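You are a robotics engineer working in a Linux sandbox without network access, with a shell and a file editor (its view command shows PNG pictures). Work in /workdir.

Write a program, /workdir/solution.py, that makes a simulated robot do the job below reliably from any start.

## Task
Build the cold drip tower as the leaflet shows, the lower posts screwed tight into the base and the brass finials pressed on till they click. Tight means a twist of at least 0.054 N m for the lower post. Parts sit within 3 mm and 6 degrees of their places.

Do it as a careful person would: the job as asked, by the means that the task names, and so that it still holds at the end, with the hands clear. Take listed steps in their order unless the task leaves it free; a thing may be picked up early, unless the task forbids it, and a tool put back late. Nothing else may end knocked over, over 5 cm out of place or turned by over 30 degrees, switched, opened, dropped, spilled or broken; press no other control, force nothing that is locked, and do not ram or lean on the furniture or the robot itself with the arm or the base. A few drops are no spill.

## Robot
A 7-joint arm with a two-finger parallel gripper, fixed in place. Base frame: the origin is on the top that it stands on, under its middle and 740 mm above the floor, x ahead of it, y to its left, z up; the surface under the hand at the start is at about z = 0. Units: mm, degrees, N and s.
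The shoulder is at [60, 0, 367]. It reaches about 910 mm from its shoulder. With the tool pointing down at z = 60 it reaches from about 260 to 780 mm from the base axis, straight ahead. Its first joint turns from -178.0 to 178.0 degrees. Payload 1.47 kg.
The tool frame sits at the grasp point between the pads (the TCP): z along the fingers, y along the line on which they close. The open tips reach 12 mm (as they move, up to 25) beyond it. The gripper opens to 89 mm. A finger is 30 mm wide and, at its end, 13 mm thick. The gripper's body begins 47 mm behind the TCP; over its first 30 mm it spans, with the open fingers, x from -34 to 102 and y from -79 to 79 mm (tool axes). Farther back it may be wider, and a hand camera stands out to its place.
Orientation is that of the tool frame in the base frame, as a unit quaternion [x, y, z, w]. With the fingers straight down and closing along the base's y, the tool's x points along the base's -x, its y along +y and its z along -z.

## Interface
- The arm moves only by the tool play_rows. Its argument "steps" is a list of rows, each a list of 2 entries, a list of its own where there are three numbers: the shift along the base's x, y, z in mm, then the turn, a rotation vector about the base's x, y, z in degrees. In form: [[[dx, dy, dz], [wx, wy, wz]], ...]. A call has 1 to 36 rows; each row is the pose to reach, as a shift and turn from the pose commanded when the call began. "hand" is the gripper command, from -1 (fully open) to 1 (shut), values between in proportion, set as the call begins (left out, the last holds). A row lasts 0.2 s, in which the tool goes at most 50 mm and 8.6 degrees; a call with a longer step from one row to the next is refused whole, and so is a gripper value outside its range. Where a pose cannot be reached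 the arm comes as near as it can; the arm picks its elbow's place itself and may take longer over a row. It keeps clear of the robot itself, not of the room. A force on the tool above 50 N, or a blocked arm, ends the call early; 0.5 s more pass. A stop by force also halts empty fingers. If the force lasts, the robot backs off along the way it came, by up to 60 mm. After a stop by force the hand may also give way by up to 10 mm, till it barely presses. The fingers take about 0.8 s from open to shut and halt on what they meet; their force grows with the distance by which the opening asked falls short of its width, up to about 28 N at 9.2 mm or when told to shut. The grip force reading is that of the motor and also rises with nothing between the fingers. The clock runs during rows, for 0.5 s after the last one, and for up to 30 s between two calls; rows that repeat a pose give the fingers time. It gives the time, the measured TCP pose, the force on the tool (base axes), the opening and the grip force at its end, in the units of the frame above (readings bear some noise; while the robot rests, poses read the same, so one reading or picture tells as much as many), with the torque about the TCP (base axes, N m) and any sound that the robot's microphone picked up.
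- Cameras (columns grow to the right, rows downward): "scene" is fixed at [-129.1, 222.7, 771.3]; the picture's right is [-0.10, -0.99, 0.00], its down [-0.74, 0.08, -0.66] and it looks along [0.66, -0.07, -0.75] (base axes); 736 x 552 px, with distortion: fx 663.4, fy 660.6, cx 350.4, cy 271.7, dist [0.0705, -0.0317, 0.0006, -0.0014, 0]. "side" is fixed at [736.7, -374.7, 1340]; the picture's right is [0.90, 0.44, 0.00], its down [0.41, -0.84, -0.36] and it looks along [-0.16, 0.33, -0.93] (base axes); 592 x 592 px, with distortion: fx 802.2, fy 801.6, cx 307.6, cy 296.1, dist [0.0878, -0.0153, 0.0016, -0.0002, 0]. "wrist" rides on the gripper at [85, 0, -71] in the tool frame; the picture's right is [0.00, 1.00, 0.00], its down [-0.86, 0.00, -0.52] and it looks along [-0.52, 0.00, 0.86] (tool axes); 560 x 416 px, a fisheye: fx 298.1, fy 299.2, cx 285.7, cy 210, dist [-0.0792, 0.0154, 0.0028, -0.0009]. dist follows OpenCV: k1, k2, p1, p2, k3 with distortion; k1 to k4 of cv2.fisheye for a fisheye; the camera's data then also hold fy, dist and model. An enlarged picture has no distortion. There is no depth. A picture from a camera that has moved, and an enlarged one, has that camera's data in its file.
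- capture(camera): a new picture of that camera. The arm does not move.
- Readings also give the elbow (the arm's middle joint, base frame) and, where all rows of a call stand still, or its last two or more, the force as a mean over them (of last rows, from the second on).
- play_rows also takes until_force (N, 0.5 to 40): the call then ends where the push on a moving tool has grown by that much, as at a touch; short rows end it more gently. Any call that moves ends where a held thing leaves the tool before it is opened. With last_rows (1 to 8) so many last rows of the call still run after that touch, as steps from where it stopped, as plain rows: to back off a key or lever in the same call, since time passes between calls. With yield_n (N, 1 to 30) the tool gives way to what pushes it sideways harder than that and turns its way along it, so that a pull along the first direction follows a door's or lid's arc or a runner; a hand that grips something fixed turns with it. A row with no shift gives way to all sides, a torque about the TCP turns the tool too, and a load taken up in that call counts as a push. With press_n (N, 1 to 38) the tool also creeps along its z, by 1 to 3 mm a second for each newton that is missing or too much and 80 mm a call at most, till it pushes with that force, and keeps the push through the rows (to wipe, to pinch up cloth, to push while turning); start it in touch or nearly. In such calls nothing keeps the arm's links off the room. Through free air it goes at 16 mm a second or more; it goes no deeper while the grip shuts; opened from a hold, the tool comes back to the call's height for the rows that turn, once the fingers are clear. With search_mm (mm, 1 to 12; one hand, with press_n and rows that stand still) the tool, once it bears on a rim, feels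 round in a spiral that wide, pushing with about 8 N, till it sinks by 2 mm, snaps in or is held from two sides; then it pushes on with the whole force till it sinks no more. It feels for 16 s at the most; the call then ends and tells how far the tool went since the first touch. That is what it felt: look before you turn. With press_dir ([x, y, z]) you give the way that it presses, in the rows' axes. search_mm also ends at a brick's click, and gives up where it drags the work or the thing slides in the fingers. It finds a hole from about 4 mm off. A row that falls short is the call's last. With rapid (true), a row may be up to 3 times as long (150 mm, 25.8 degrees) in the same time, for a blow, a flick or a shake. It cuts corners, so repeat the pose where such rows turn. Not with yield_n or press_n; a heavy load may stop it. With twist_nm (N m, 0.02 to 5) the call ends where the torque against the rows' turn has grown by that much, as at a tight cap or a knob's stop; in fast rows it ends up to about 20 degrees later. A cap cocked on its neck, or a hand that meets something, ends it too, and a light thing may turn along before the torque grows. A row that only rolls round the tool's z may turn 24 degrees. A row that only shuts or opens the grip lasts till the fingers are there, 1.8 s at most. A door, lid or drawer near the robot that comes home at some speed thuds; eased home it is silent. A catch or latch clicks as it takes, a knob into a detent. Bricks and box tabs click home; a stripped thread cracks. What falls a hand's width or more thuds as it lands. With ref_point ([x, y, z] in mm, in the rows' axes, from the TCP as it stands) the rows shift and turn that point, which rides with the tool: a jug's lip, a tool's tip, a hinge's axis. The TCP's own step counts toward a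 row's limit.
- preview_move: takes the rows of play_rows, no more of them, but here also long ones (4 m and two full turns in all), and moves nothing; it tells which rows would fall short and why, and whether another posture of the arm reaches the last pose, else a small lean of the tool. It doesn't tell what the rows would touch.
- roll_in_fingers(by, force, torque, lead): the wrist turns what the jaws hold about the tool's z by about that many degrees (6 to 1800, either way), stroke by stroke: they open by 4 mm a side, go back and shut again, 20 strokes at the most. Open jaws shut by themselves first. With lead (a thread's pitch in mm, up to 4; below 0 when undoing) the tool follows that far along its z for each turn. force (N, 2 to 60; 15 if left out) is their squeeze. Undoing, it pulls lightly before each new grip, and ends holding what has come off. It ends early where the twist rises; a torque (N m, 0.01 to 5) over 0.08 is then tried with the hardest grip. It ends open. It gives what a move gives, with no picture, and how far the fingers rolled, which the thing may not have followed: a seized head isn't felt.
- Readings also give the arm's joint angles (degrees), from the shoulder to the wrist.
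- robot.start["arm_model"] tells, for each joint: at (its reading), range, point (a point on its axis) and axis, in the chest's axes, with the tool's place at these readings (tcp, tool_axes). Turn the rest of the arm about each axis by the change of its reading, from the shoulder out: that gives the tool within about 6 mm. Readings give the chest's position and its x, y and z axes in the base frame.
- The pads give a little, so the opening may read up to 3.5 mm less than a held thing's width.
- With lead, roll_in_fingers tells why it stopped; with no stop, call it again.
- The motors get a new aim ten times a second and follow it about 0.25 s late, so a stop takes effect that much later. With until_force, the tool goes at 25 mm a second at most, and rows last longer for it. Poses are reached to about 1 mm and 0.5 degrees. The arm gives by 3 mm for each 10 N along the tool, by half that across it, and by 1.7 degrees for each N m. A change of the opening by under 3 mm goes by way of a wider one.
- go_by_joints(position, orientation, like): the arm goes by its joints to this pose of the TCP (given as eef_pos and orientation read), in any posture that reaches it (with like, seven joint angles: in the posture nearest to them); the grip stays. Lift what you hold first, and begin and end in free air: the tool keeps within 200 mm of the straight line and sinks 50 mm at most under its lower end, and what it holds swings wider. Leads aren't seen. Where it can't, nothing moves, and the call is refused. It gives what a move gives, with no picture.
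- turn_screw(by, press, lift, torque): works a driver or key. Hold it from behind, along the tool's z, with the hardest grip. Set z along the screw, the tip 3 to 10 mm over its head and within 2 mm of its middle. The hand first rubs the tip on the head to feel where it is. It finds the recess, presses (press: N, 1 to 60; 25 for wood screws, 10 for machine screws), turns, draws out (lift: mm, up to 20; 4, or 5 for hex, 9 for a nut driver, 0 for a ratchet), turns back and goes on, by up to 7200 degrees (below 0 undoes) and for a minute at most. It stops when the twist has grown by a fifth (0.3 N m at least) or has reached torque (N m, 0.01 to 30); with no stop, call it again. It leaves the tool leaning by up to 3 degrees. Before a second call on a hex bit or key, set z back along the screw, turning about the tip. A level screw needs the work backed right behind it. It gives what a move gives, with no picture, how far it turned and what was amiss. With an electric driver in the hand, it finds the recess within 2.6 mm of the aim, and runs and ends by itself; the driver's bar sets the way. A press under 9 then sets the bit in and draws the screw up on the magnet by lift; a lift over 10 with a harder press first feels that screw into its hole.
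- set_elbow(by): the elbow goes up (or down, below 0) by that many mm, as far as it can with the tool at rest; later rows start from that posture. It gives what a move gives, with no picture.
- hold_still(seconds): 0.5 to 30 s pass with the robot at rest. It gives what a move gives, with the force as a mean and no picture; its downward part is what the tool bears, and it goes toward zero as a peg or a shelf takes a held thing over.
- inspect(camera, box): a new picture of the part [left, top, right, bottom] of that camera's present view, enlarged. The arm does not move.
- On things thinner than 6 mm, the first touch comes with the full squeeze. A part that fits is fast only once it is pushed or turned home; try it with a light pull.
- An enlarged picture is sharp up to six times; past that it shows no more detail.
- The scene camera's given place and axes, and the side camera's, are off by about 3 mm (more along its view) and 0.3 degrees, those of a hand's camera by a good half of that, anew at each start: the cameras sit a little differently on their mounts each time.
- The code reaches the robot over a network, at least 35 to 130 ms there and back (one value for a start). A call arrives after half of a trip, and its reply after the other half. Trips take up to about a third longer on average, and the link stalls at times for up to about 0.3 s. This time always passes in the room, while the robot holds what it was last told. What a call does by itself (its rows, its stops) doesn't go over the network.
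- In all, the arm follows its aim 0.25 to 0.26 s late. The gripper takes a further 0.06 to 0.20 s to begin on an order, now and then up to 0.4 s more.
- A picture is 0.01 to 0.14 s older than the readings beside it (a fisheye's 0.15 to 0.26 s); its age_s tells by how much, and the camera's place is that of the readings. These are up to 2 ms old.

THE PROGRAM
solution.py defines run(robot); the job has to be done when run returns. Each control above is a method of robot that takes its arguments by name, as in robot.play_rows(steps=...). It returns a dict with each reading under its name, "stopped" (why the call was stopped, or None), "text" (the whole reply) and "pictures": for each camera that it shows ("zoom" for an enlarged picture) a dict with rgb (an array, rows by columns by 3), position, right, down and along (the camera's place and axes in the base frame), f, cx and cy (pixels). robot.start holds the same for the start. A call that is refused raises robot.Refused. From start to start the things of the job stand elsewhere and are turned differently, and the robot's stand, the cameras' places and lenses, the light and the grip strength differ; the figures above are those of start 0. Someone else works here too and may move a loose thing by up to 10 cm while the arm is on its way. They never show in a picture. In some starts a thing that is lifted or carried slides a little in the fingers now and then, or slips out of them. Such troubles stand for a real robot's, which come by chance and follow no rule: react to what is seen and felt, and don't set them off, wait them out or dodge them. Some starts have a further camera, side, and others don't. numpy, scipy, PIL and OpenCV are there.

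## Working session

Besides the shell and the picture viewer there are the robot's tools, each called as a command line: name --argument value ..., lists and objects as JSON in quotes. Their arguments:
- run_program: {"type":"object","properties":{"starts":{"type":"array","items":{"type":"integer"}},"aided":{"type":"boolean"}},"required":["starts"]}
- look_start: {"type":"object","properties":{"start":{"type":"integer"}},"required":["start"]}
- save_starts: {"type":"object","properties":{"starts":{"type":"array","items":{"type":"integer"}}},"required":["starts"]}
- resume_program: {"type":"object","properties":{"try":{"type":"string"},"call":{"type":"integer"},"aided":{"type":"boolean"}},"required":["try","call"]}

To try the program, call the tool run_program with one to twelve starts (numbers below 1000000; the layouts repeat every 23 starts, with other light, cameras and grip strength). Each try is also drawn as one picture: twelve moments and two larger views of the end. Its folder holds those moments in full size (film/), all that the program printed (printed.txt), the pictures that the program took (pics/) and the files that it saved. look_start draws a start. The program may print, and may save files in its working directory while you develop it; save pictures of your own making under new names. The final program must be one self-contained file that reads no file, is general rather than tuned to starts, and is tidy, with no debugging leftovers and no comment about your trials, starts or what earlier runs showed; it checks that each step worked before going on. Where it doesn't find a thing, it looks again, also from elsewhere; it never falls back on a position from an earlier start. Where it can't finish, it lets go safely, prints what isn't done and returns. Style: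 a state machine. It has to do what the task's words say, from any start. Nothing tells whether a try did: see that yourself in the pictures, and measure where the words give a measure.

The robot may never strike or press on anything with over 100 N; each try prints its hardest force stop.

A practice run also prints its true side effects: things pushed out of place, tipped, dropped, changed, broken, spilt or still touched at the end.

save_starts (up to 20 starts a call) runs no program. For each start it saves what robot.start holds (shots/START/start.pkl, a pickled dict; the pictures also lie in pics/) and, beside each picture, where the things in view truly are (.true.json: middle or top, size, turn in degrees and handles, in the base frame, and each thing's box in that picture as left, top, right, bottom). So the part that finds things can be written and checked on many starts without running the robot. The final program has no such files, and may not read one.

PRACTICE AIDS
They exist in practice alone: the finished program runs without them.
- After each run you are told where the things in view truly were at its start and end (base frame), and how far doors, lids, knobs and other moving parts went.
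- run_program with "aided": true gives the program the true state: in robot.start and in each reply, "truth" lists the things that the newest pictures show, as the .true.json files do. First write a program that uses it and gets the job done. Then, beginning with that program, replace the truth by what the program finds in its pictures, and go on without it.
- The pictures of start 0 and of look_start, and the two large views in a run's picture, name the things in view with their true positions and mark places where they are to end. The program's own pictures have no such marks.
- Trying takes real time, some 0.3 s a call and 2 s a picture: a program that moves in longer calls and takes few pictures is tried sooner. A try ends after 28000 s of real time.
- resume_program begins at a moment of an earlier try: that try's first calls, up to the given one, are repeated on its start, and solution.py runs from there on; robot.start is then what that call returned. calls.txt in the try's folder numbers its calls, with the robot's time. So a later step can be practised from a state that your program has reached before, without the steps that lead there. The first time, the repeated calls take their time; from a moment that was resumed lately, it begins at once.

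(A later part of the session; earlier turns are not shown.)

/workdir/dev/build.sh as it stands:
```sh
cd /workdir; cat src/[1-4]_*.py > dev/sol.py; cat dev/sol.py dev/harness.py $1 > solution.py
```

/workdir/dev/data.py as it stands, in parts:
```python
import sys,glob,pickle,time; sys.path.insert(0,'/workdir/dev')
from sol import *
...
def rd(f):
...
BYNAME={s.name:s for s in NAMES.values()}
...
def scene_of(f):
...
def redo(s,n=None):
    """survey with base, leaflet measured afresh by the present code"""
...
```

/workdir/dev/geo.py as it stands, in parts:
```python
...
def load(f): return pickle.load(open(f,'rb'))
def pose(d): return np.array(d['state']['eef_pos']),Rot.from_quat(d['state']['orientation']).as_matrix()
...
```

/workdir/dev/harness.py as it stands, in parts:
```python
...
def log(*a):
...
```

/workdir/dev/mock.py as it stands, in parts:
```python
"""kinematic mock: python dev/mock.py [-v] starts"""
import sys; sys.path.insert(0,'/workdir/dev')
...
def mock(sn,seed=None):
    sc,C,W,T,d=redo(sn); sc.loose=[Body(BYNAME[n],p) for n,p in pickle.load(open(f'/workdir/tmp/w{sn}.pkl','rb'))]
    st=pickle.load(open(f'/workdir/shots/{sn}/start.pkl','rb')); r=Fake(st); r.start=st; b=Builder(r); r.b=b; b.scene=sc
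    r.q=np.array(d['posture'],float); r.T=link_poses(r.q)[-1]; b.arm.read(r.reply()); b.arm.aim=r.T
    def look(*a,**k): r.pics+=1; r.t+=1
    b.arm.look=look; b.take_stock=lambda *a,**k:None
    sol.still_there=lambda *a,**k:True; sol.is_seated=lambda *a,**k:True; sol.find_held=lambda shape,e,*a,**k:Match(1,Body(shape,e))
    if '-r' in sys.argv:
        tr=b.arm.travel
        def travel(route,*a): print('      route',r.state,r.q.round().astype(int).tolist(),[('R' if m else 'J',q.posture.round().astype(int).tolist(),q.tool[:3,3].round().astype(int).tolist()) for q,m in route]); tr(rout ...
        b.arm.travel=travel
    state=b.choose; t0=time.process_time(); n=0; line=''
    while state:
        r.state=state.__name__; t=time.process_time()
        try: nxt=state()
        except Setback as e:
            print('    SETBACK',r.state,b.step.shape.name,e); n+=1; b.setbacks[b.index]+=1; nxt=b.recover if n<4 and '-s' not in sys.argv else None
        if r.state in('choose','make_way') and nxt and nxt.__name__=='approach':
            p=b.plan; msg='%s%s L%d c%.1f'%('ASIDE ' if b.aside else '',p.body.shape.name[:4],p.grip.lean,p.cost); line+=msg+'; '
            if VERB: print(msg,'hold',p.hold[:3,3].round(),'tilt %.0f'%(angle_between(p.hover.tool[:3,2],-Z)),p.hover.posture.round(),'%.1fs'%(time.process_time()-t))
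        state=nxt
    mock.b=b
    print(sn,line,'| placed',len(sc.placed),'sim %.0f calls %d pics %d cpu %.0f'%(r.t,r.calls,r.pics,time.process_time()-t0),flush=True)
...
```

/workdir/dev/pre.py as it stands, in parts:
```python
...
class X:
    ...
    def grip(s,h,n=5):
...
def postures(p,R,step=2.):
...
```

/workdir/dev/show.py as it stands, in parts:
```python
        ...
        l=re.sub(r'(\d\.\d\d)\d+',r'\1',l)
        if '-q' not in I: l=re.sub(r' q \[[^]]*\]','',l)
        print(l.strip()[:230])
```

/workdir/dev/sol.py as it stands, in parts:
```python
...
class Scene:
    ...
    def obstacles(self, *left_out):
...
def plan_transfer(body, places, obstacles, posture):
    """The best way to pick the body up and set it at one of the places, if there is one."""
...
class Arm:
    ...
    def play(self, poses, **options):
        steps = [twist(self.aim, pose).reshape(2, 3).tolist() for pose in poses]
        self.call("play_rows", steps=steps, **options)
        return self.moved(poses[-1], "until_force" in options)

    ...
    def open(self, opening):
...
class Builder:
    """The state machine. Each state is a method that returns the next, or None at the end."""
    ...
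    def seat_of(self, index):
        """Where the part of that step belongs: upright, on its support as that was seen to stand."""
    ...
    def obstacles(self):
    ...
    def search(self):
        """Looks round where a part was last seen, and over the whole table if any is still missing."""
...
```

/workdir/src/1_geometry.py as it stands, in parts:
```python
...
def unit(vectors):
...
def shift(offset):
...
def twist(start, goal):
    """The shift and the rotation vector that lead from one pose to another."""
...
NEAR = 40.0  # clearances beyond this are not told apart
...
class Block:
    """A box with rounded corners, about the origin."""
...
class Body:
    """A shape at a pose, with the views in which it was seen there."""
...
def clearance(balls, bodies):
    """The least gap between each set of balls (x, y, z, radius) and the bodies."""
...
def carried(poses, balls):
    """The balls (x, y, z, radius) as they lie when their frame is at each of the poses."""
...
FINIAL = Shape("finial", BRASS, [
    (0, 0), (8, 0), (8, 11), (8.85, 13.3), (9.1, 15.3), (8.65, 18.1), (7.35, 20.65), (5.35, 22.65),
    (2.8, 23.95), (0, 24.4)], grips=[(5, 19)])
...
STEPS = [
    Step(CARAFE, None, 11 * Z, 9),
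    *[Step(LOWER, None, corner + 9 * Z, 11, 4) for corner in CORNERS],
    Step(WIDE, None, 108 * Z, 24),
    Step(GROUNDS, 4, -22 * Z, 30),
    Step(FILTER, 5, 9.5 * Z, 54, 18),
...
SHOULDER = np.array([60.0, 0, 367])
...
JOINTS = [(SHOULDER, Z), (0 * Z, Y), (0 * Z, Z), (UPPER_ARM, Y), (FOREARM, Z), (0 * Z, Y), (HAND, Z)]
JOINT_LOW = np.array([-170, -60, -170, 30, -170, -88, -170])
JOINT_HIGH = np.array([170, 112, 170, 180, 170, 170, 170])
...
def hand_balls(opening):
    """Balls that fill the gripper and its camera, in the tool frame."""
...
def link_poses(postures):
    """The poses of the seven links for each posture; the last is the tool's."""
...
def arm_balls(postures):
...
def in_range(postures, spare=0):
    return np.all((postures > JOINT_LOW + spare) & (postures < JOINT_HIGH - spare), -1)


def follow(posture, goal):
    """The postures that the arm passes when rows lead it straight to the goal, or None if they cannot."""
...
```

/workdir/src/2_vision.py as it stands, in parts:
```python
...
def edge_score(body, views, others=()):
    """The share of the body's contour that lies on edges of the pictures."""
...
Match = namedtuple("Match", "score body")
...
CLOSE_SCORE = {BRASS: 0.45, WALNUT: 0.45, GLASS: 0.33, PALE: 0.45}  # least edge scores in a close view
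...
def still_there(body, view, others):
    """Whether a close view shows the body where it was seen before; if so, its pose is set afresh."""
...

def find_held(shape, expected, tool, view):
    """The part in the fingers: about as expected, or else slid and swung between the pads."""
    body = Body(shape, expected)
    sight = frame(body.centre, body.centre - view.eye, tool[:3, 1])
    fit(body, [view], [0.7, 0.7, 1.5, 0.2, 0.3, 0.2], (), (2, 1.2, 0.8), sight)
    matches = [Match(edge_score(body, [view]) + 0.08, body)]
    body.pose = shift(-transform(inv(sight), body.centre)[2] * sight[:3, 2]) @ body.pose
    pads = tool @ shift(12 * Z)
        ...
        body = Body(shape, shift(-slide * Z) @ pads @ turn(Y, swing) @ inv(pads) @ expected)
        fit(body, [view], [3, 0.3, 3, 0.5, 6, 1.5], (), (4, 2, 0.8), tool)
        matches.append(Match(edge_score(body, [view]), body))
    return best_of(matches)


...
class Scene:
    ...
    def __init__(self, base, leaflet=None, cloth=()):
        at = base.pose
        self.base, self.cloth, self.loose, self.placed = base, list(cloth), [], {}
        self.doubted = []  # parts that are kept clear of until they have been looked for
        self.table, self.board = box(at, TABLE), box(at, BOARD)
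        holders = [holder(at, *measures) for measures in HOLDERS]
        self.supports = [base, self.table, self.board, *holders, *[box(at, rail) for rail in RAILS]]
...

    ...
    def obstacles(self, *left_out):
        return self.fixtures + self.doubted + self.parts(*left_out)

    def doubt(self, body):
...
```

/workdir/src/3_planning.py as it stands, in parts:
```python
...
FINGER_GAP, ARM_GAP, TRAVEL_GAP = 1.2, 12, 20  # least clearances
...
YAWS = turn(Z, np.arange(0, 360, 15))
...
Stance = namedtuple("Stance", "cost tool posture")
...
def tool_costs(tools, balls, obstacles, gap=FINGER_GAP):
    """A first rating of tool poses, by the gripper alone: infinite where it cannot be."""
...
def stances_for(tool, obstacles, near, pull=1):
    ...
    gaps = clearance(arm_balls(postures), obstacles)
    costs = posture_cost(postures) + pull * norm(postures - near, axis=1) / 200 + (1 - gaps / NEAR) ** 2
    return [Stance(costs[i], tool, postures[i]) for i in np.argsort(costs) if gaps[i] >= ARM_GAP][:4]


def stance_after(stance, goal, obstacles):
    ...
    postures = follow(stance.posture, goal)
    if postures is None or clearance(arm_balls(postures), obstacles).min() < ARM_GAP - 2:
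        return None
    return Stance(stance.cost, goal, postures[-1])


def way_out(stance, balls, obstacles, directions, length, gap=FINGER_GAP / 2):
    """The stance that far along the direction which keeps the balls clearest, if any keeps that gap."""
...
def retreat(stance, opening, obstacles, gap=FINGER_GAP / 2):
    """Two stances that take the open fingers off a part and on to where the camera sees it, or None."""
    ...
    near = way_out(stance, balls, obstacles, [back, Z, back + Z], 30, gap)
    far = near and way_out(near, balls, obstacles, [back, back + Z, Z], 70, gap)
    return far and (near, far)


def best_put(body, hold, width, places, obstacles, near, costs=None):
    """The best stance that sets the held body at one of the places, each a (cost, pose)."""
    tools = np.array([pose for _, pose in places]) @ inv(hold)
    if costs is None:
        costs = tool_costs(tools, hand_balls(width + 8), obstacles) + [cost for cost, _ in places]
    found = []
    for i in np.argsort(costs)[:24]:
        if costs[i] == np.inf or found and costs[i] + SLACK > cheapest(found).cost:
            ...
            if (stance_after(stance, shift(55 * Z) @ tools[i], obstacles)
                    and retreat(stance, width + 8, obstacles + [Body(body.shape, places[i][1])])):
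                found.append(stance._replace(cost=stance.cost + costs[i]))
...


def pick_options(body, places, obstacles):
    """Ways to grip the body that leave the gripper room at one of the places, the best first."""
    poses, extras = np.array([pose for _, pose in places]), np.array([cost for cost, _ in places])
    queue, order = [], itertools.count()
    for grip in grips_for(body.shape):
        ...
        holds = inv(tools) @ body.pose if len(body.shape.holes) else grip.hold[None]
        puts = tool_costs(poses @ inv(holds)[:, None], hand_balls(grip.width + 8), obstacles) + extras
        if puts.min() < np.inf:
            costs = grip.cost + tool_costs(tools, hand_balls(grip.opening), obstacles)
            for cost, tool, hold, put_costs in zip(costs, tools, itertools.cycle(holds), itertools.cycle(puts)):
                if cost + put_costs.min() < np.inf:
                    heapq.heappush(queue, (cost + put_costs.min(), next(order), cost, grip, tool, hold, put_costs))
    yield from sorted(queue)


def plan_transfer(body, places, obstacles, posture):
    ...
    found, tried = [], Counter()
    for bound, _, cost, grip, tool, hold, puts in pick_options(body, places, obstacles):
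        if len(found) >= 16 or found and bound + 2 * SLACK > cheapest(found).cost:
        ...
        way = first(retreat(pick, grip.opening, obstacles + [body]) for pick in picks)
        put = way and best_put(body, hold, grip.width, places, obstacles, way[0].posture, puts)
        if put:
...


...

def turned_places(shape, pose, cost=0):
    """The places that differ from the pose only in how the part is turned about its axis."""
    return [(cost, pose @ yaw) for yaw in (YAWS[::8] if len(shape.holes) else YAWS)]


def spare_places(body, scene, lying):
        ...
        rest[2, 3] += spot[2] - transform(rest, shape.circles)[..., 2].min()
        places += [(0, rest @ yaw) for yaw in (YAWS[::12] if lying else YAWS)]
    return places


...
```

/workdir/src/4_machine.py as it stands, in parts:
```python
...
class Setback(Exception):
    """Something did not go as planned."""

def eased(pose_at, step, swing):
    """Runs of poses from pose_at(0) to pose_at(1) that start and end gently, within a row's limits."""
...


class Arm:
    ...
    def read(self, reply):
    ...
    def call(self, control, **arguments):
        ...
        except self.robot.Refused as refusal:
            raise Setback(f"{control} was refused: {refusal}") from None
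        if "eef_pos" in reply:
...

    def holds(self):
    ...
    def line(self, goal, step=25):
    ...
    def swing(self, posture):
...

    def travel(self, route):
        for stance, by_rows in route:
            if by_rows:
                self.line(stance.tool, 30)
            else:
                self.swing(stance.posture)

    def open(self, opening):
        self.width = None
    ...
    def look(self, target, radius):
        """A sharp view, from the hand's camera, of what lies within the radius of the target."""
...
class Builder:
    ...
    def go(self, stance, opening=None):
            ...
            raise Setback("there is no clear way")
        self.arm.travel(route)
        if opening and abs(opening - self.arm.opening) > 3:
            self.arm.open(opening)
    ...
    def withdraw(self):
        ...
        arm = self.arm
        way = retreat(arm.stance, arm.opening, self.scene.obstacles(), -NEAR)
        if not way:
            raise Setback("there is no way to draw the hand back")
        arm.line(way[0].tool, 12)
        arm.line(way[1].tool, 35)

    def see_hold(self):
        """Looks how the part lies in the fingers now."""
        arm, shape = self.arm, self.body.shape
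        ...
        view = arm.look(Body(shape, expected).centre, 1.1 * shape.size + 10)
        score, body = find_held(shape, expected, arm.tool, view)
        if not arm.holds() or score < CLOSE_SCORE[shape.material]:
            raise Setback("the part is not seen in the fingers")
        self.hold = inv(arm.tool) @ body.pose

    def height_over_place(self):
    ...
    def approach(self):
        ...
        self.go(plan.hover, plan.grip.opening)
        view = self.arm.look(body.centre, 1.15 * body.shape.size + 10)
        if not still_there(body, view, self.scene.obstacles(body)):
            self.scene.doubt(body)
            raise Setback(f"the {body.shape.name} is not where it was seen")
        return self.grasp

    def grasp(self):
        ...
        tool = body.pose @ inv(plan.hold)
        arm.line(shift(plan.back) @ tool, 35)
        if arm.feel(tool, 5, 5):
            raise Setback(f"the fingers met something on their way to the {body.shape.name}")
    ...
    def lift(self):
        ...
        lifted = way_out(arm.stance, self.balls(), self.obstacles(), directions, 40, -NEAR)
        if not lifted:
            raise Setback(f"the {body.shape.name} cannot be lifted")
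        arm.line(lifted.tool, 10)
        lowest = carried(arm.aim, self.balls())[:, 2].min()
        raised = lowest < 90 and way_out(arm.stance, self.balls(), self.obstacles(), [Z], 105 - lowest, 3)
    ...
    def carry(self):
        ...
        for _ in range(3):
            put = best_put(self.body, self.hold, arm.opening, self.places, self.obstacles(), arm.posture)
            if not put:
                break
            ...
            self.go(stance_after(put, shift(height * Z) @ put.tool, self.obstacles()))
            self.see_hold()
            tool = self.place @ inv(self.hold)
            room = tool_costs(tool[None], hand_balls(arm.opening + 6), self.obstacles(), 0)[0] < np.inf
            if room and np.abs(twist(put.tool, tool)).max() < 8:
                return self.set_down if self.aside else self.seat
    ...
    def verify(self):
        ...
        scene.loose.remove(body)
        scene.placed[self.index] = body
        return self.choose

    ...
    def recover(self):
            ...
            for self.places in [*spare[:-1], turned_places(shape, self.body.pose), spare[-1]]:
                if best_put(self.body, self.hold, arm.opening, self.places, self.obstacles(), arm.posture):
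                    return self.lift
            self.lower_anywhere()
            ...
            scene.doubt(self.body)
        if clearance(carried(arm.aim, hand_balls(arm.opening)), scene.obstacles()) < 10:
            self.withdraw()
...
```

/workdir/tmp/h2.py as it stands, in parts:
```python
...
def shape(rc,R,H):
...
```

```bash
cd /workdir; head -1 runs/026_start0/log.txt; grep -c '^OK' runs/026_start0/log.txt; grep '^NO' runs/026_start0/log.txt | sed 's/\.0//g' | cut -c1-130; grep REFUSED runs/026_start29/log.txt | cut -c50-220 | head -3; python dev/show.py 026_start25 carry,seat,release 11 -q; python dev/show.py 026_start27 approach,grasp,lift 11 -q | head -14
```

```text
cwd /workdir/runs/026_start0
218
NO False [-22, 21, -7, 98, -10, 118, 100] [-95, -32, 14, 171, 96, 72, -35] go_by_joints was refused: it found no way there; nothin
NO False [-52, -19, -9, 160, 76, 94, -80] [39, -36, -54, 176, 138, 48, -20] go_by_joints was refused: it found no way there; nothi
NO False [-28, -3, 26, 155, 84, -18, -50] [118, 19, -64, 172, 54, -75, 70] go_by_joints was refused: it found no way there; nothin
thing moved [-31. -19.  10. 148.   4.  51. -40.] {'position': array([ 351., -135.,  142.]), 'like': array([  6.,  10.,   2., 172.,  58., -36.,   3.])}
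thing moved [-21.  -8.  -2. 140.  -7.  47. -20.] {'position': array([ 351., -135.,  141.]), 'like': array([ 16.,  10.,  -7., 173.,  57., -36.,   5.])}
thing moved [-21.  -8.  -2. 139.  -7.  48. -20.] {'position': array([ 351., -135.,  142.]), 'like': array([  6.,  10.,   2., 172.,  58., -37.,   3.])}
carry 11 narrow shelf
278 757 {n9} [847.0,-24.6,275.4] o 58.4 F [-0.3,-0.1,0.1] q [-16,48,16,73,34,27,115]
279 764 {n32} [564.5,55.1,276.0] o 57.9 F [-1.0,0.2,0.0] q [-23,51,35,62,1,110,40]
@ find_held narrow shelf 0.74 [ 3.   0.1  3.4  0.6  1.5 -4. ] 0.4s
seat 11 narrow shelf
282 768 {n4} [567.6,54.0,259.4] o 57.9 F [-0.2,0.2,-0.2] q [-22,54,34,60,0,111,43]
283 770 {n12,uf4} [568.3,54.4,255.5] o 57.9 F [0.3,-0.2,0.9] q [-21,54,33,60,0,110,43] row 4: touch
@ find_held narrow shelf 0.87 [ 0.1  0.2  0.   0.  -0.2 -0.1] 0.4s
286 773 {n2} [565.4,55.1,259.7] o 57.9 F [-0.7,-0.4,-0.6] q [-21,53,33,60,1,111,43]
287 776 {n11,uf4} [568.1,54.8,235.8] o 57.9 F [-1.6,-1.2,0.7] q [-21,55,32,61,0,108,42] row 11: touch
release 11 narrow shelf
288 777 {n2,hand: -0.50} [567.2,55.4,235.8] o 67.3 F [0.5,0.7,-0.4] q [-21,55,32,62,0,108,42]
SETBACK release there is no way to draw the hand back
approach 11 narrow shelf
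375 995 go_by_joints {} [786.9,-43.0,130.4] o 23.8 F [0.0,-0.4,0.2] q [-34,59,28,90,-57,-6,16]
376 996 {n2,hand: -0.62} [787.9,-42.3,130.2] o 72.8 F [0.3,0.4,0.8] q [-34,60,28,90,-56,-6,16]
@ still_there narrow shelf True 0.85 [ 0.1  0.2 -0.2  0.   0.   0. ] [829.3  11.   29.1]
grasp 11 narrow shelf
379 1000 {n5} [834.5,-29.2,81.7] o 72.8 F [0.0,0.4,0.0] q [-29,74,32,72,-54,0,9]
380 1002 {n6,uf5} [836.0,-29.9,50.1] o 72.8 F [0.1,0.3,-0.2] q [-28,80,31,68,-53,-1,7]
381 1004 {n4,hand: 1} [836.0,-29.7,51.8] o 58.7 F [1.2,0.6,2.3] q [-29,80,32,68,-53,0,6]
lift 11 narrow shelf
SETBACK lift the narrow shelf cannot be lifted
lift 11 narrow shelf
SETBACK lift the narrow shelf cannot be lifted
lift 11 narrow shelf
SETBACK lift the narrow shelf cannot be lifted
```

```bash
cd /workdir; cat > tmp/f1.py <<'E'
import sys,re; sys.path.insert(0,'/workdir/dev')
from data import *
R=[]
for f in glob.glob('/workdir/runs/02[56]_*/log.txt'):
    prev=None
    for l in open(f):
        m=re.search(r' q (\[[^]]*\])',l)
        if not m: continue
        q=np.array(eval(m.group(1)),float)
        if 'play_rows' in l and prev is not None and norm(twist(link_poses(prev)[-1],link_poses(q)[-1])[:3])>60:
            p=follow(prev,link_poses(q)[-1]); R.append((np.inf if p is None else np.abs(p[-1]-q).max(),prev,q,None if p is None else p[-1]))
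        prev=q
e=np.array([r[0] for r in R]); print(len(e),np.percentile(np.minimum(e,999),[50,75,90,95,99]))
for r in sorted(R,key=lambda r:-r[0])[:16]: print(r[1].astype(int),r[2].astype(int),r[3] if r[3] is None else r[3].round().astype(int))
Q=[eval(re.findall(r'\[[^]]*\]',l)[1]) for l in open('/workdir/runs/026_start0/log.txt') if l.startswith('OK False')]
Q=np.array(Q); print(Q[Q[:,3]>166][:,1:6].astype(int).tolist())
D=np.array([np.abs(np.subtract(*[eval(x) for x in re.findall(r'\[[^]]*\]',l)[1:3]])).max() for l in open('/workdir/runs/026_start0/log.txt') if l.startswith('OK False')]); print('like error',np.percentile(D,[50,90,99,100]))
for run,q in (('026_start25',[-21,55,32,62,0,108,42]),('026_start27',[-29,80,32,68,-53,0,6])):
    sc,lens,d=scene_of(sorted(glob.glob(f'/workdir/runs/{run}/*scene.dat'))[-1]); q=np.array(q,float); T=link_poses(q)[-1]
    print(run,'arm gap',clearance(arm_balls(q),sc.obstacles()))
    for w in (30*Z,-30*T[:3,2],100*Z,-100*T[:3,2]):
        p=follow(q,shift(w)@T); print(w,p if p is None else (p[-1].round(),clearance(arm_balls(p),sc.obstacles()).min()))
E
OMP_NUM_THREADS=1 python tmp/f1.py
```

```text
323 [0.49 1.03 2.33 2.99 4.9 ]
[-101   10   78  153  -58  -21   22] [-135   45  111  158  -73   11   24] None
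[-52 -25  40 168 -35 -37  36] [ 62   2 -42 158  51  41  32] [ 70   2 -50 158  51  41  32]
[ 35   4 -10 133   1  43  25] [ 28  14  -2 136   1  31  25] [ 35  14  -9 136   4  31  23]
[ 38 -45 -39 134 149 -61 -88] [  48   25  -42   95  162  -61 -114] [  51   26  -47   95  165  -61 -117]
[ 33   4  -7 133   1  43  26] [ 28  14  -2 135   1  31  26] [ 33  14  -7 135   3  31  24]
[ -5  -4  -4 156  -1  28  36] [ -1  11  -7 156   6  13  31] [ -5  11  -3 156   3  13  33]
[ 15   1  -6 155  41  45  32] [ 23  14  -4 154  59  35  20] [ 19  14   0 154  58  34  21]
[-61   4  14  98  -1  78  74] [-34  -7 -34 176 -32 -33  -4] [-30  -7 -38 176 -31 -33  -5]
[-20   4  -5 133   1  42  20] [-24  14  -1 135   0  31  20] [-20  14  -5 135   2  31  19]
[ 35   4   3 148   0  28   8] [ 39  18  -1 147   2  15   6] [ 35  18   2 147  -2  15   9]
[ 12 -30   2 148  30  75  59] [-52 -10  54 164  -4 -38  11] [-56 -11  57 164  -6 -38  13]
[-38  37  -6  67 -38  50  66] [-110   16   50   99   34   75 -102] [-113   17   54   99   33   74 -101]
[-11  56 -16  68  53 125  33] [ 46   3   3 126  10  65 133] [ 50   3  -1 126  10  65 133]
[ 27  13   0 128 -10  57 -38] [ 23  20   2 133 -14  46 -36] [ 26  20  -1 133 -12  46 -37]
[ 28   7   6 136  -1  37 -55] [ 32  18   2 137  -2  25 -55] [ 29  18   5 137  -4  25 -53]
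[-51 -11  52 164  -7 -37  13] [ 16 -27 -10 150  -6  34  43] [ 19 -27 -13 150  -9  34  45]
[[-35, 23, 170, 83, 115], [-39, -24, 173, -77, 41], [-52, -22, 173, -125, 62], [-18, 1, 170, -113, 65], [-38, 20, 168, 69, 28], [-23, -20, 170, 114, -33], [-54, -7, 172, 6, 64], [-43, -6, 172, 7, 41], [-35, 0, 168, 58, -8]]
like error [  2.     6.    42.75 110.  ]
026_start25 arm gap 40.0
[ 0.  0. 30.] (array([-21.,  54.,  33.,  60.,   1., 112.,  43.]), np.float64(40.0))
[ 19.24 -10.34  20.56] (array([-18.,  61.,  31.,  47.,  -1., 117.,  43.]), np.float64(40.0))
[  0.   0. 100.] (array([-19.,  53.,  33.,  49.,   2., 122.,  46.]), np.float64(40.0))
[ 64.13 -34.47  68.55] None
026_start27 arm gap 12.396078918900471
[ 0.  0. 30.] (array([-30.,  75.,  33.,  72., -53.,   1.,   7.]), np.float64(12.396078918900471))
[-20.41  -5.54  21.28] (array([-30.,  73.,  28.,  77., -54.,  -4.,  11.]), np.float64(12.396078918900471))
[  0.   0. 100.] (array([-34.,  67.,  37.,  78., -52.,   6.,   8.]), np.float64(12.396078918900471))
[-68.03 -18.47  70.93] (array([-34.,  58.,  24.,  95., -56., -10.,  17.]), np.float64(12.396078918900471))
```

```bash
cd /workdir; cat > tmp/f2.py <<'E'
import sys,re; sys.path.insert(0,'/workdir/dev')
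from data import *
t0=0
for l in open('/workdir/runs/026_start0/log.txt'):
    if l.startswith('OK'):
        t=float(l.split()[-1]); a,b,c=[np.array(eval(x),int) for x in re.findall(r'\[[^]]*\]',l)]
        if 'False' in l and np.abs(b-c).max()>8: print(a,b,c)
E
OMP_NUM_THREADS=1 python tmp/f2.py; python dev/show.py 026_start27 carry,seat,recover,set_down,search,grasp,lift 5 6 | grep -v go_by | cut -c1-150 | head -70
```

```text
[-43 -20 -13 145   4  64  40] [-91   2  22 135 -48  -7   5] [-71   2   2 136 -40  -8  -2]
[-21   4 -27 132  36  32 104] [ 31  28 -45 142 105 -64  60] [ 79  80 -96 163  -5  22 170]
[-52 -19  -9 160  76  94 -80] [-22  -4 -29 137  27  25   0] [-32  -3 -19 137  28  26  -1]
[-32  -3 -19 137  28  26  -1] [  0  35 -27 128  75 -69  -5] [ 48  90 -88 147   9  -6  92]
[ 57 -23 -20 170 114 -33 -90] [-65  53  20 122 -46 -68   5] [-101   80   61  131  -40  -40  -40]
[ 28   7 -20 144 -26 116  25] [ 22   1 -39 138 -31  51 -45] [ 11   1 -28 137 -30  51 -45]
[  0  28 -12  76 -10 116  51] [-51   2  39 128 -43 101 -40] [-41   2  30 128 -43 101 -41]
[-36  20  25  92 -17 106   9] [-75  -3  74 122 -48  49 -25] [-66  -2  66 122 -49  50 -24]
[ 13  52  -4  67 -33 142 -44] [ 85  -2 -62 125  -5 117 145] [ 68  -2 -45 125  -5 117 144]
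grasp 5 grounds glass
140 503 {n5} [312.0,323.3,71.2] o 67.2 F [0.3,-0.1,-0.7]
141 505 {n6,uf5} [303.5,321.1,42.2] o 67.2 F [0.6,-0.3,-0.3]
142 507 {n4,hand: 1} [304.0,320.3,42.5] o 54.2 F [0.1,0.0,0.3]
lift 5 grounds glass
143 509 {n8} [302.5,323.0,83.4] o 54.2 F [0.3,-0.6,-0.7]
144 511 {n6} [304.4,321.6,150.5] o 54.2 F [-0.4,-0.9,-1.4]
carry 5 grounds glass
145 513 {n6} [303.2,321.5,240.9] o 54.2 F [-0.1,-0.2,-1.0]
146 518 {n22} [546.8,7.2,239.3] o 54.2 F [0.6,-1.1,-0.5]
147 520 {n3} [546.0,8.9,202.6] o 54.2 F [-0.3,-0.5,-1.0]
@ find_held grounds glass 0.60 [-0.4 -0.2 -0.4 -0.   0.2  0.1] 1.4s
seat 5 grounds glass
150 524 {n4} [546.7,8.4,183.6] o 54.2 F [0.3,0.5,-0.5]
151 526 {n16,uf4} [546.4,7.3,174.7] o 54.2 F [0.6,2.0,0.7] row 7: touch
@ find_held grounds glass 0.30 [-0.1 -0.  -0.2  0.   0.1 -0. ] 1.7s
SETBACK seat the part is not seen in the fingers
recover 5 grounds glass
lift 5 grounds glass
154 532 {n8} [547.7,7.9,214.1] o 54.2 F [0.4,0.5,-0.8]
carry 5 grounds glass
155 534 {n3} [548.3,6.4,248.6] o 54.2 F [-0.3,0.0,-1.1]
156 539 {n22} [301.6,320.6,249.5] o 54.2 F [-0.2,0.4,-0.7]
157 542 {n10} [302.2,319.2,76.3] o 54.2 F [0.8,-0.2,-0.8]
@ find_held grounds glass 0.52 [-0.4  0.1 -0.3 -0.   0.1  0. ] 1.9s
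set_down 5 grounds glass
160 548 {n6} [303.7,319.7,50.5] o 54.2 F [0.1,-0.6,-0.4]
161 550 {n6,uf2} [303.8,320.0,42.5] o 54.2 F [-0.2,0.0,0.8] row 5: touch
162 551 {n2,hand: -0.42} [303.8,319.9,42.5] o 63.4 F [0.7,-0.2,0.2]
163 554 {n5} [309.3,321.1,71.7] o 63.4 F [-0.1,-1.2,0.7]
164 555 {n5} [330.7,327.8,139.9] o 63.4 F [0.7,-0.2,-0.1]
search 5 grounds glass
166 562 {n2,hand: -1.0} [251.0,262.6,246.1] o 88.8 F [-0.2,-0.4,-0.6]
@ found [(narrow shelf,[829.0,11.0,29.0],0),(water glass,[680.0,129.0,55.0],0),(upper post,[574.0,193.0,61.0],0),(upper post,[624.0,193.0,60.0],0),(up
grasp 5 grounds glass
179 596 {n5} [312.4,324.0,72.2] o 67.0 F [0.4,-0.2,0.1]
180 598 {n6,uf5} [304.0,321.7,44.0] o 67.0 F [-0.3,0.3,0.3]
181 600 {n4,hand: 1} [304.0,321.9,43.9] o 54.1 F [1.0,-0.2,0.2]
lift 5 grounds glass
182 602 {n8} [304.1,322.5,83.6] o 54.1 F [0.2,0.0,-0.3]
183 603 {n5} [303.9,323.6,148.6] o 54.1 F [0.8,-0.7,-0.8]
carry 5 grounds glass
184 607 {n6} [303.5,323.3,239.3] o 54.1 F [0.6,-0.2,-1.0]
185 612 {n22} [546.2,7.5,240.5] o 54.1 F [-1.1,0.0,-0.7]
186 613 {n3} [547.0,8.0,204.4] o 54.1 F [-0.2,-1.1,-0.6]
@ find_held grounds glass 0.62 [ 0.2 -0.   0.1 -0.   0.   0. ] 1.7s
seat 5 grounds glass
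189 618 {n4} [546.2,8.1,187.1] o 54.1 F [-0.4,0.3,-0.5]
190 620 {n16,uf4} [545.5,7.7,174.3] o 54.1 F [0.0,-0.2,0.0] row 8: touch
@ find_held grounds glass 0.30 [ 0.3 -0.1  0.2 -0.   0.   0. ] 1.7s
SETBACK seat the part is not seen in the fingers
recover 5 grounds glass
lift 5 grounds glass
193 626 {n8} [545.9,7.4,213.6] o 54.1 F [-0.8,0.1,-0.8]
carry 5 grounds glass
194 628 {n3} [546.2,7.0,247.3] o 54.1 F [-0.4,-1.2,-0.1]
195 633 {n22} [302.7,323.0,248.1] o 54.1 F [0.6,-0.3,-1.4]
196 636 {n10} [304.6,321.6,80.1] o 54.1 F [0.0,0.0,-1.2]
@ find_held grounds glass 0.52 [-0.5 -0.3 -0.4  0.   0.  -0. ] 1.6s
set_down 5 grounds glass
199 641 {n6} [304.7,322.8,51.9] o 54.1 F [0.3,1.3,-0.5]
200 642 {n6,uf2} [304.6,322.4,43.7] o 54.1 F [1.1,-0.4,1.3] row 5: touch
201 644 {n2,hand: -0.41} [304.6,322.3,43.7] o 62.9 F [-0.3,-0.2,0.4]
202 645 {n5} [311.6,323.8,71.6] o 62.9 F [0.2,-0.8,0.3]
203 647 {n5} [331.3,329.6,139.8] o 62.9 F [-0.3,-0.1,0.0]
search 5 grounds glass
205 654 {n2,hand: -1.0} [251.8,262.8,246.3] o 88.8 F [0.4,0.0,-0.5]
@ found [(narrow shelf,[829.0,11.0,29.0],0),(water glass,[680.0,129.0,55.0],0),(upper post,[574.0,193.0,61.0],0),(upper post,[624.0,193.0,60.0],0),(up
grasp 5 grounds glass
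218 686 {n5} [311.9,323.8,73.0] o 67.0 F [-0.9,-0.6,0.7]
```

```bash
cd /workdir; python dev/show.py 026_start27 seat,verify 5 | tail -14 | cut -c1-120;  python dev/show.py 026_start27 approach,grasp,carry,seat,recover 6 | cut -c1-150 | head -24; grep '@ plan filter' runs/026_start27/log.txt; python dev/show.py 026_start29 choose 4; python dev/show.py 026_start29 approach,grasp,recover 5 | head -20 | cut -c1-150; grep '@ plan grounds' runs/026_start29/log.txt | head -3;  grep -o "('grounds glass[^)]*)" runs/026_start29/log.txt | head -3; grep -o "mount.*" runs/026_start2*/log.txt | uniq
```

```text
150 524 {n4} [546.7,8.4,183.6] o 54.2 F [0.3,0.5,-0.5]
151 526 {n16,uf4} [546.4,7.3,174.7] o 54.2 F [0.6,2.0,0.7] row 7: touch
@ find_held grounds glass 0.30 [-0.1 -0.  -0.2  0.   0.1 -0. ] 1.7s
SETBACK seat the part is not seen in the fingers
seat 5 grounds glass
189 618 {n4} [546.2,8.1,187.1] o 54.1 F [-0.4,0.3,-0.5]
190 620 {n16,uf4} [545.5,7.7,174.3] o 54.1 F [0.0,-0.2,0.0] row 8: touch
@ find_held grounds glass 0.30 [ 0.3 -0.1  0.2 -0.   0.   0. ] 1.7s
SETBACK seat the part is not seen in the fingers
seat 5 grounds glass
228 707 {n4} [546.0,8.3,187.9] o 54.0 F [0.0,-0.6,0.1]
229 711 {n16,uf4} [545.4,8.9,153.8] o 54.0 F [-0.4,0.6,1.1] row 16: touch
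verify 5 grounds glass
@ is_seated grounds glass True 0.65 [-0.3  0.3 -0.2  0.1  0.1  0. ] [538.8  20.5 128.9]
approach 6 filter
235 722 {n2,hand: 0.43} [558.9,-16.8,232.2] o 24.7 F [-0.1,0.7,0.4]
236 725 go_by_joints {} [414.7,241.6,232.3] o 24.7 F [-0.8,0.2,0.2]
237 726 go_by_joints {} [414.7,241.7,174.1] o 24.7 F [0.3,0.2,0.2]
@ still_there filter True 0.77 [-0.1 -0.   0.1 -0.  -0.1  0. ] [415.2 241.9  34.3]
grasp 6 filter
240 729 {n4} [416.2,241.6,105.1] o 24.7 F [0.6,-0.3,-0.5]
241 731 {n6,uf5} [415.0,241.5,73.8] o 24.7 F [-0.3,0.4,-0.2]
242 733 {n4,hand: 1} [414.8,241.4,73.7] o 11.9 F [0.6,-0.3,-0.2]
carry 6 filter
SETBACK carry the filter cannot be brought to its place as it is held
recover 6 filter
carry 6 filter
246 743 {n10} [310.4,151.5,106.6] o 11.9 F [-0.4,0.2,-0.7]
@ find_held filter 0.88 [ 0.2 -0.3  0.1 -0.1  0.1 -0. ] 0.7s
approach 6 filter
264 772 {n2,hand: 0.43} [342.1,176.0,251.6] o 24.2 F [0.4,-0.8,0.4]
265 773 go_by_joints {} [310.7,152.0,174.2] o 24.2 F [0.3,-0.7,-0.2]
@ still_there filter True 0.75 [ 0.  -0.  -0.1 -0.1  0.   0. ] [311.6 151.7  33.9]
grasp 6 filter
268 777 {n5} [311.1,152.5,104.6] o 24.2 F [0.8,-0.9,-0.2]
269 779 {n6,uf5} [312.1,152.7,75.2] o 24.2 F [-0.6,-0.5,-0.2]
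270 780 {n4,hand: 1} [312.0,152.7,75.2] o 11.3 F [-0.5,-0.5,0.1]
carry 6 filter
   @ plan filter [415. 242.  34.] T0 lean 0 hold [ 0.  0. 62.] cost 3.9 cpu 3.4
   @ plan filter [312. 152.  34.] T0 lean 0 hold [ 0. -0. 62.] cost 3.9 cpu 2.0
choose 4 wide shelf
@ plan grounds glass [ 345. -131.   43.] T0 lean 0 hold [ 0.  0. 62.] cost 0.5 cpu 2.2
approach 5 grounds glass
141 490 go_by_joints {} [344.9,-130.6,173.2] o 61.6 F [-1.3,-0.8,0.2]
142 492 {n2,hand: -0.50} [345.0,-130.7,173.2] o 66.2 F [-0.1,-0.2,-0.2]
@ still_there grounds glass True 0.50 [-0.1 -0.1  0.2 -0.1  0.   0. ] [ 345.2 -131.2   42.9]
grasp 5 grounds glass
145 495 {n4} [343.8,-130.8,102.8] o 66.2 F [-0.3,-0.5,0.1]
146 497 {n6,uf5} [344.9,-131.6,84.9] o 66.6 F [-0.5,1.3,1.2] row 6: touch
SETBACK grasp the fingers met something on their way to the grounds glass
recover 5 grounds glass
147 498 {n5} [345.2,-130.2,114.3] o 66.6 F [-0.9,0.2,-0.8]
148 500 {n5} [345.5,-130.3,185.1] o 66.6 F [0.4,0.6,0.2]
approach 5 grounds glass
160 539 {n2,hand: -0.50} [377.2,-123.8,253.4] o 66.7 F [0.0,0.3,-0.7]
REFUSED go_by_joints it found no way there; nothing moved [-31. -19.  10. 148.   4.  51. -40.] {position: array([ 351.,-135., 142.]),like: array([  6.
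SETBACK approach go_by_joints was refused: it found no way there; nothing moved
recover 5 grounds glass
approach 5 grounds glass
171 571 {n2,hand: -0.50} [423.9,-170.5,253.1] o 66.9 F [0.1,-0.2,-0.5]
REFUSED go_by_joints it found no way there; nothing moved [-21.  -8.  -2. 140.  -7.  47. -20.] {position: array([ 351.,-135., 141.]),like: array([ 16.
SETBACK approach go_by_joints was refused: it found no way there; nothing moved
   @ plan grounds glass [ 345. -131.   43.] T0 lean 0 hold [ 0.  0. 62.] cost 0.5 cpu 2.2
   @ plan grounds glass [ 394. -192.   39.] T80 lean -45 hold [43.  0. 51.] cost 2.6 cpu 12.5
   @ plan grounds glass [ 394. -192.   39.] T80 lean -45 hold [43. -0. 51.] cost 2.7 cpu 14.7
('grounds glass', [345.0, -131.0, 43.0], 0)
('grounds glass', [394.0, -192.0, 39.0], 80)
('grounds glass', [394.0, -192.0, 39.0], 80)
runs/026_start25/log.txt:mount [-0.41 -0.92  0.83 -0.11  0.27 -0.07] base [540.15  21.61  10.86   0.02   0.03   0.01]
runs/026_start27/log.txt:mount [-0.79  1.24 -0.63 -0.07  0.13  0.03] base [539.2   20.73  11.47  -0.04  -0.06   0.04]
runs/026_start29/log.txt:mount [-0.65 -0.59  0.35 -0.15 -0.12 -0.08] base [ 396.35 -367.21   11.75    0.03   -0.1   -44.96]
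```

```bash
cd /workdir; OMP_NUM_THREADS=1 python dev/pics.py 026_start29 143 160 4 330; ls runs/026_start29 runs/026_start29/film | grep -v 'pkl\|dat' | tr '\n' ' '; grep -n '^14[4-8]' runs/026_start29/calls.txt | cut -c1-400; python - <<'E'
import sys; sys.path.insert(0,'/workdir/dev')
from data import *
for k in (144,151,155):
    for f in glob.glob('/workdir/runs/026_start29/%d_*.pkl'%k): print(k,[t for t in rd(f)['truth'] if 'grounds' in t['name']])
E
```

```text
runs/026_start29: calls.txt film film.png log.txt pics printed.txt solution.py  runs/026_start29/film: 00_0s.png 01_20s.png 02_37s.png 03_80s.png 04_99s.png 05_120s.png 06_208s.png 07_245s.png 08_356s.png 09_479s.png 10_571s.png 11_662s.png 144:144 493.1 s inspect
145:145 494.9 s play_rows
146:146 496.7 s play_rows
147:147 498.4 s play_rows
148:148 500.1 s play_rows
144 [{'name': 'grounds glass', 'centre': [346.0, -131.0, 44.0], 'size': [54.0, 54.0, 63.0], 'yaw': 135.0, 'tilt': 0, 'foot_top_z': [12.0, 75.0]}]
```

View /workdir/tmp/m.png

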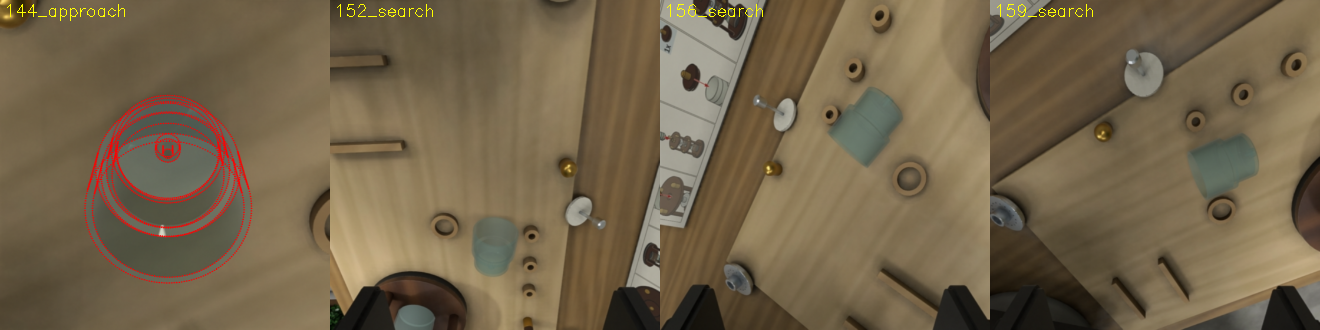

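```bash
cd /workdir; cat > dev/ed.py <<'E'
def sub(p,pairs):
    p='/workdir/'+p; s=open(p).read()
    for a,b in pairs:
        assert s.count(a)==1,(p,a,s.count(a))
        s=s.replace(a,b)
    open(p,'w').write(s)
G,V,P,M='src/1_geometry.py','src/2_vision.py','src/3_planning.py','src/4_machine.py'
E
python - <<'E'
import sys; sys.path.insert(0,'dev')
from ed import *
sub(G,[('-170, -88, -170])','-170, -60, -170])'),
('''    return np.all((postures > JOINT_LOW + spare) & (postures < JOINT_HIGH - spare), -1)
''','''    """Whether the joints are within their ends, and the forearm's bulge clear of the shoulder."""
    fold = postures[..., 3] + 12 * np.sin(np.radians(postures[..., 4])).clip(0)
    return np.all((postures > JOINT_LOW + spare) & (postures < JOINT_HIGH - spare), -1) & (fold < 181 - spare)
''')])
sub(P,[('/ 200 + (1 - gaps / NEAR) ** 2','/ 200 + 3 * (1 - gaps / NEAR) ** 2'),
('''    if postures is None or clearance(arm_balls(postures), obstacles).min() < ARM_GAP - 2:
        return None
    return Stance(stance.cost, goal, postures[-1])
''','''    if postures is None:
        return None
    gaps = clearance(arm_balls(postures), obstacles)
    return Stance(stance.cost, goal, postures[-1]) if gaps.min() > min(ARM_GAP, gaps[0]) - 2 else None
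'''),
('''    far = near and way_out(near, balls, obstacles, [back, back + Z, Z], 70, gap)
''','''    homeward = unit(SHOULDER - stance.tool[:3, 3])
    far = near and way_out(near, balls, obstacles, [back, back + Z, Z, Z + homeward], 70, gap)
'''),
('''    far = near and way_out(near, balls, obstacles, [back, back + Z, Z, Z + homeward], 70, gap)
    return far and (near, far)''','''    far = near and way_out(near, balls, obstacles, [back, back + Z, Z, Z + homeward], 70, gap)
    return far and (near, far)'''),
('''def best_put(body, hold, width, places, obstacles, near, costs=None):
    """The best stance that sets the held body at one of the places, each a (cost, pose)."""
    tools = np.array([pose for _, pose in places]) @ inv(hold)
    if costs is None:
        costs = tool_costs(tools, hand_balls(width + 8), obstacles) + [cost for cost, _ in places]
    found = []
''','''def best_put(body, hold, width, places, obstacles, near, gap):
    """The best stance that sets the held body at one of the places and leaves the fingers that gap."""
    tools, found = places @ inv(hold), []
    costs = tool_costs(tools, hand_balls(width + 8), obstacles, gap)
'''),
('''retreat(stance, width + 8, obstacles + [Body(body.shape, places[i][1])])):''','''retreat(stance, width + 8, obstacles + [Body(body.shape, places[i])], gap - 0.6)):'''),
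('''    poses, extras = np.array([pose for _, pose in places]), np.array([cost for cost, _ in places])
''',''),
('''        puts = tool_costs(poses @ inv(holds)[:, None], hand_balls(grip.width + 8), obstacles) + extras
        if puts.min() < np.inf:
            costs = grip.cost + tool_costs(tools, hand_balls(grip.opening), obstacles)
            for cost, tool, hold, put_costs in zip(costs, tools, itertools.cycle(holds), itertools.cycle(puts)):
                if cost + put_costs.min() < np.inf:
                    heapq.heappush(queue, (cost + put_costs.min(), next(order), cost, grip, tool, hold, put_costs))
''','''        puts = tool_costs(places @ inv(holds)[:, None], hand_balls(grip.width + 8), obstacles).min(1)
        if puts.min() < np.inf:
            costs = grip.cost + tool_costs(tools, hand_balls(grip.opening), obstacles)
            for cost, tool, hold, put in zip(costs, tools, itertools.cycle(holds), itertools.cycle(puts)):
                if cost + put < np.inf:
                    heapq.heappush(queue, (cost + put, next(order), cost, grip, tool, hold))
'''),
('grip, tool, hold, puts in pick','grip, tool, hold in pick'),
('way[0].posture, puts)','way[0].posture, FINGER_GAP)'),
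('''def turned_places(shape, pose, cost=0):''','''def turned_places(shape, pose):'''),
('''    return [(cost, pose @ yaw) for yaw in (YAWS[::8] if len(shape.holes) else YAWS)]''','''    return pose @ (YAWS[::8] if len(shape.holes) else YAWS)'''),
('''        places += [(0, rest @ yaw) for yaw in (YAWS[::12] if lying else YAWS)]
    return places''','''        places.append(rest @ YAWS)
    return np.concatenate(places)'''),
])
sub(V,[('def find_held(shape, expected, tool, view):','def find_held(shape, expected, tool, view, others):'),
('''[0.7, 0.7, 1.5, 0.2, 0.3, 0.2], (), (2, 1.2, 0.8), sight)
    matches = [Match(edge_score(body, [view]) + 0.08, body)]''','''[0.7, 0.7, 1.5, 0.2, 0.3, 0.2], others, (2, 1.2, 0.8), sight)
    matches = [Match(edge_score(body, [view], others) + 0.08, body)]'''),
('''0.5, 6, 1.5], (), (4, 2, 0.8), tool)
        matches.append(Match(edge_score(body, [view]), body))''','''0.5, 6, 1.5], others, (4, 2, 0.8), tool)
        matches.append(Match(edge_score(body, [view], others), body))'''),
('''until they have been looked for
''','''until they have been looked for
        self.shunned = []  # spots to which the robot would not take its wrist
'''),
('self.fixtures + self.doubted + self.parts','self.fixtures + self.doubted + self.shunned + self.parts'),
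])
sub(M,[('''def eased(''','''class Refusal(Setback):
    """The robot would not do as it was asked."""


def eased('''),
('raise Setback(f"{control} was refused','raise Refusal(f"{control} was refused'),
('''    def travel(self, route):
        for stance, by_rows in route:
            if by_rows:
                self.line(stance.tool, 30)
            else:
                self.swing(stance.posture)

''',''),
('''        self.arm.travel(route)
''','''        for waypoint, by_rows in route:
            try:
                self.arm.line(waypoint.tool, 30) if by_rows else self.arm.swing(waypoint.posture)
            except Refusal:
                self.scene.shunned.append(Body(Block((0, 0, 0)), link_poses(waypoint.posture)[5]))
                raise
'''),
('''        way = retreat(arm.stance, arm.opening, self.scene.obstacles(), -NEAR)
        if not way:
            raise Setback("there is no way to draw the hand back")
        arm.line(way[0].tool, 12)
        arm.line(way[1].tool, 35)
''','''        way = retreat(arm.stance, arm.opening, self.scene.obstacles(), -NEAR)
        arm.line(way[0].tool if way else shift(30 * unit(Z - arm.aim[:3, 2])) @ arm.aim, 12)
        arm.line(way[1].tool if way else shift(40 * Z) @ arm.aim, 35)
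'''),
('''        """Looks how the part lies in the fingers now."""''','''        """Looks how the part lies in the fingers now, and tells whether it is seen there."""'''),
('''        score, body = find_held(shape, expected, arm.tool, view)
        if not arm.holds() or score < CLOSE_SCORE[shape.material]:
            raise Setback("the part is not seen in the fingers")
        self.hold = inv(arm.tool) @ body.pose
''','''        score, body = find_held(shape, expected, arm.tool, view, [self.scene.base, *self.scene.placed.values()])
        if score > CLOSE_SCORE[shape.material]:
            self.hold = inv(arm.tool) @ body.pose
        return score > CLOSE_SCORE[shape.material]

    def see_part(self):
        """Looks whether the part still is where it was seen, and sets its pose afresh."""
        body = self.body
        if not still_there(body, self.arm.look(body.centre, 1.15 * body.shape.size + 10), self.scene.obstacles(body)):
            self.scene.doubt(body)
            raise Setback(f"the {body.shape.name} is not where it was seen")

    def put_stance(self):
        return best_put(self.body, self.hold, self.arm.opening, self.places, self.obstacles(), self.arm.posture, -0.5)
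'''),
('''        view = self.arm.look(body.centre, 1.15 * body.shape.size + 10)
        if not still_there(body, view, self.scene.obstacles(body)):
            self.scene.doubt(body)
            raise Setback(f"the {body.shape.name} is not where it was seen")
        return self.grasp
''','''        self.see_part()
        self.arm.line(shift(plan.back) @ body.pose @ inv(plan.hold), 35)
        self.see_part()
        return self.grasp
'''),
('''        arm.line(shift(plan.back) @ tool, 35)
''',''),
('''        if not lifted:
            raise Setback(f"the {body.shape.name} cannot be lifted")
        arm.line(lifted.tool, 10)
''','''        arm.line(lifted.tool if lifted else shift(40 * Z) @ arm.aim, 10)
'''),
('''            put = best_put(self.body, self.hold, arm.opening, self.places, self.obstacles(), arm.posture)
''','''            put = self.put_stance()
'''),
('''            self.see_hold()
            tool = self.place @ inv(self.hold)
            room = tool_costs(tool[None], hand_balls(arm.opening + 6), self.obstacles(), 0)[0] < np.inf
''','''            if not self.see_hold():
                raise Setback(f"the {self.body.shape.name} is not seen in the fingers")
            tool = self.place @ inv(self.hold)
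            room = clearance(carried(tool, hand_balls(arm.opening + 4)), self.obstacles()) > -1
'''),
('''                if best_put(self.body, self.hold, arm.opening, self.places, self.obstacles(), arm.posture):
''','''                if self.put_stance():
'''),
('''        scene.placed[self.index] = body
''','''        scene.placed[self.index], scene.shunned = body, []
'''),
('''        if clearance(carried(arm.aim, hand_balls(arm.opening)), scene.obstacles()) < 10:''','''        if clearance(carried(arm.aim, hand_balls(arm.opening)), scene.obstacles()) < 25:'''),
])
sub('dev/mock.py',[("""    if '-r' in sys.argv:
        tr=b.arm.travel
        def travel(route,*a): print('      route',r.state,r.q.round().astype(int).tolist(),[('R' if m else 'J',q.posture.round().astype(int).tolist(),q.tool[:3,3].round().astype(int).tolist()) for q,m in route]); tr(route,*a)
        b.arm.travel=travel
""","")])
E
sh dev/build.sh; export OMP_NUM_THREADS=1; (timeout 400 python dev/mock.py -s 2 > tmp/o1 2>&1 &); timeout 400 python dev/mock.py -s 6 2>&1 | cut -c1-400; sleep 15; cut -c1-400 tmp/o1
```

```text
The tower is built.
6 cara L0 c0.4; lowe L0 c0.2; lowe L0 c0.3; lowe L0 c0.3; wide L0 c0.6; grou L0 c0.5; filt L30 c4.2; spre L-15 c4.4; uppe L0 c0.2; uppe L0 c0.4; uppe L0 c0.5; narr L-45 c5.6; fini L0 c2.1; fini L-15 c3.0; fini L15 c4.1; valv L0 c2.6; wate L0 c0.5; lid L45 c5.0;  | placed 18 sim 792 calls 259 pics 76 cpu 172
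    ! hand gap -1.4 in grasp rows
    ! hand gap -1.4 in lift rows
    ! unreachable rows in approach
    SETBACK approach finial the arm was blocked
2 cara L0 c0.5; lowe L0 c0.2; lowe L0 c0.3; lowe L0 c0.5; wide L0 c0.8; grou L0 c0.5; filt L0 c4.0; spre L0 c2.0; uppe L0 c0.2; uppe L0 c0.5; uppe L0 c0.6; narr L-45 c4.9; fini L0 c2.5; fini L15 c3.8; fini L-15 c4.2;  | placed 14 sim 652 calls 198 pics 57 cpu 106
```

```bash
cd /workdir; cat > tmp/d5.py <<'E'
import sys; sys.path.insert(0,'/workdir/dev')
from data import *
sc,C,W,T,d=redo(2); sc.loose=[Body(BYNAME[n],p) for n,p in pickle.load(open('/workdir/tmp/w2.pkl','rb'))]
B=Builder.__new__(Builder); B.scene=sc
for i,st in enumerate(STEPS[:12]):
    b=[x for x in sc.loose if x.shape is st.shape][0]; sc.loose.remove(b); sc.placed[i]=Body(st.shape,B.seat_of(i))
for b in [x for x in sc.loose if x.shape is FINIAL]:
    p=plan_transfer(b,turned_places(FINIAL,B.seat_of(14)),sc.obstacles(b),np.array([0,10,0,110,0,60,0.]))
    tool=b.pose@inv(p.hold); print(b.centre,p.grip.lean,p.cost,p.hover.posture,p.hover.tool[:3,3],p.back)
    f=follow(p.hover.posture,shift(p.back)@tool); print(f if f is None else f[-1])
    if f is not None: f=follow(f[-1],tool); print(f if f is None else f[-1])
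E
OMP_NUM_THREADS=1 python tmp/d5.py
```

```text
[441.05  32.17  24.42] -15 4.2454716529584 [ 79.64  -4.83 -75.23 157.77 -51.01  16.78 -97.7 ] [414.76  47.28 142.1 ] [-6.76  3.88 28.97]
None
[701.87  58.    24.61] 0 2.4353974471577082 [ 5.37 46.12 -0.28 80.67  0.26 53.22 65.02] [701.89  58.   142.37] [ 0.01 -0.   30.  ]
[ 5.35 53.49 -0.25 80.1   0.28 46.43 65.  ]
[ 5.34 57.17 -0.24 78.83  0.3  44.   65.  ]
[702.56 249.93  13.84] 15 3.696060365609235 [ 13.11  55.69   4.55  66.15  11.42  57.25 -80.2 ] [707.19 231.77 134.93] [ 1.11 -6.88 29.18]
[ 14.58  63.47   4.78  63.69  11.55  51.72 -80.14]
[ 15.26  67.51   4.86  61.27  11.54  50.01 -80.01]
```

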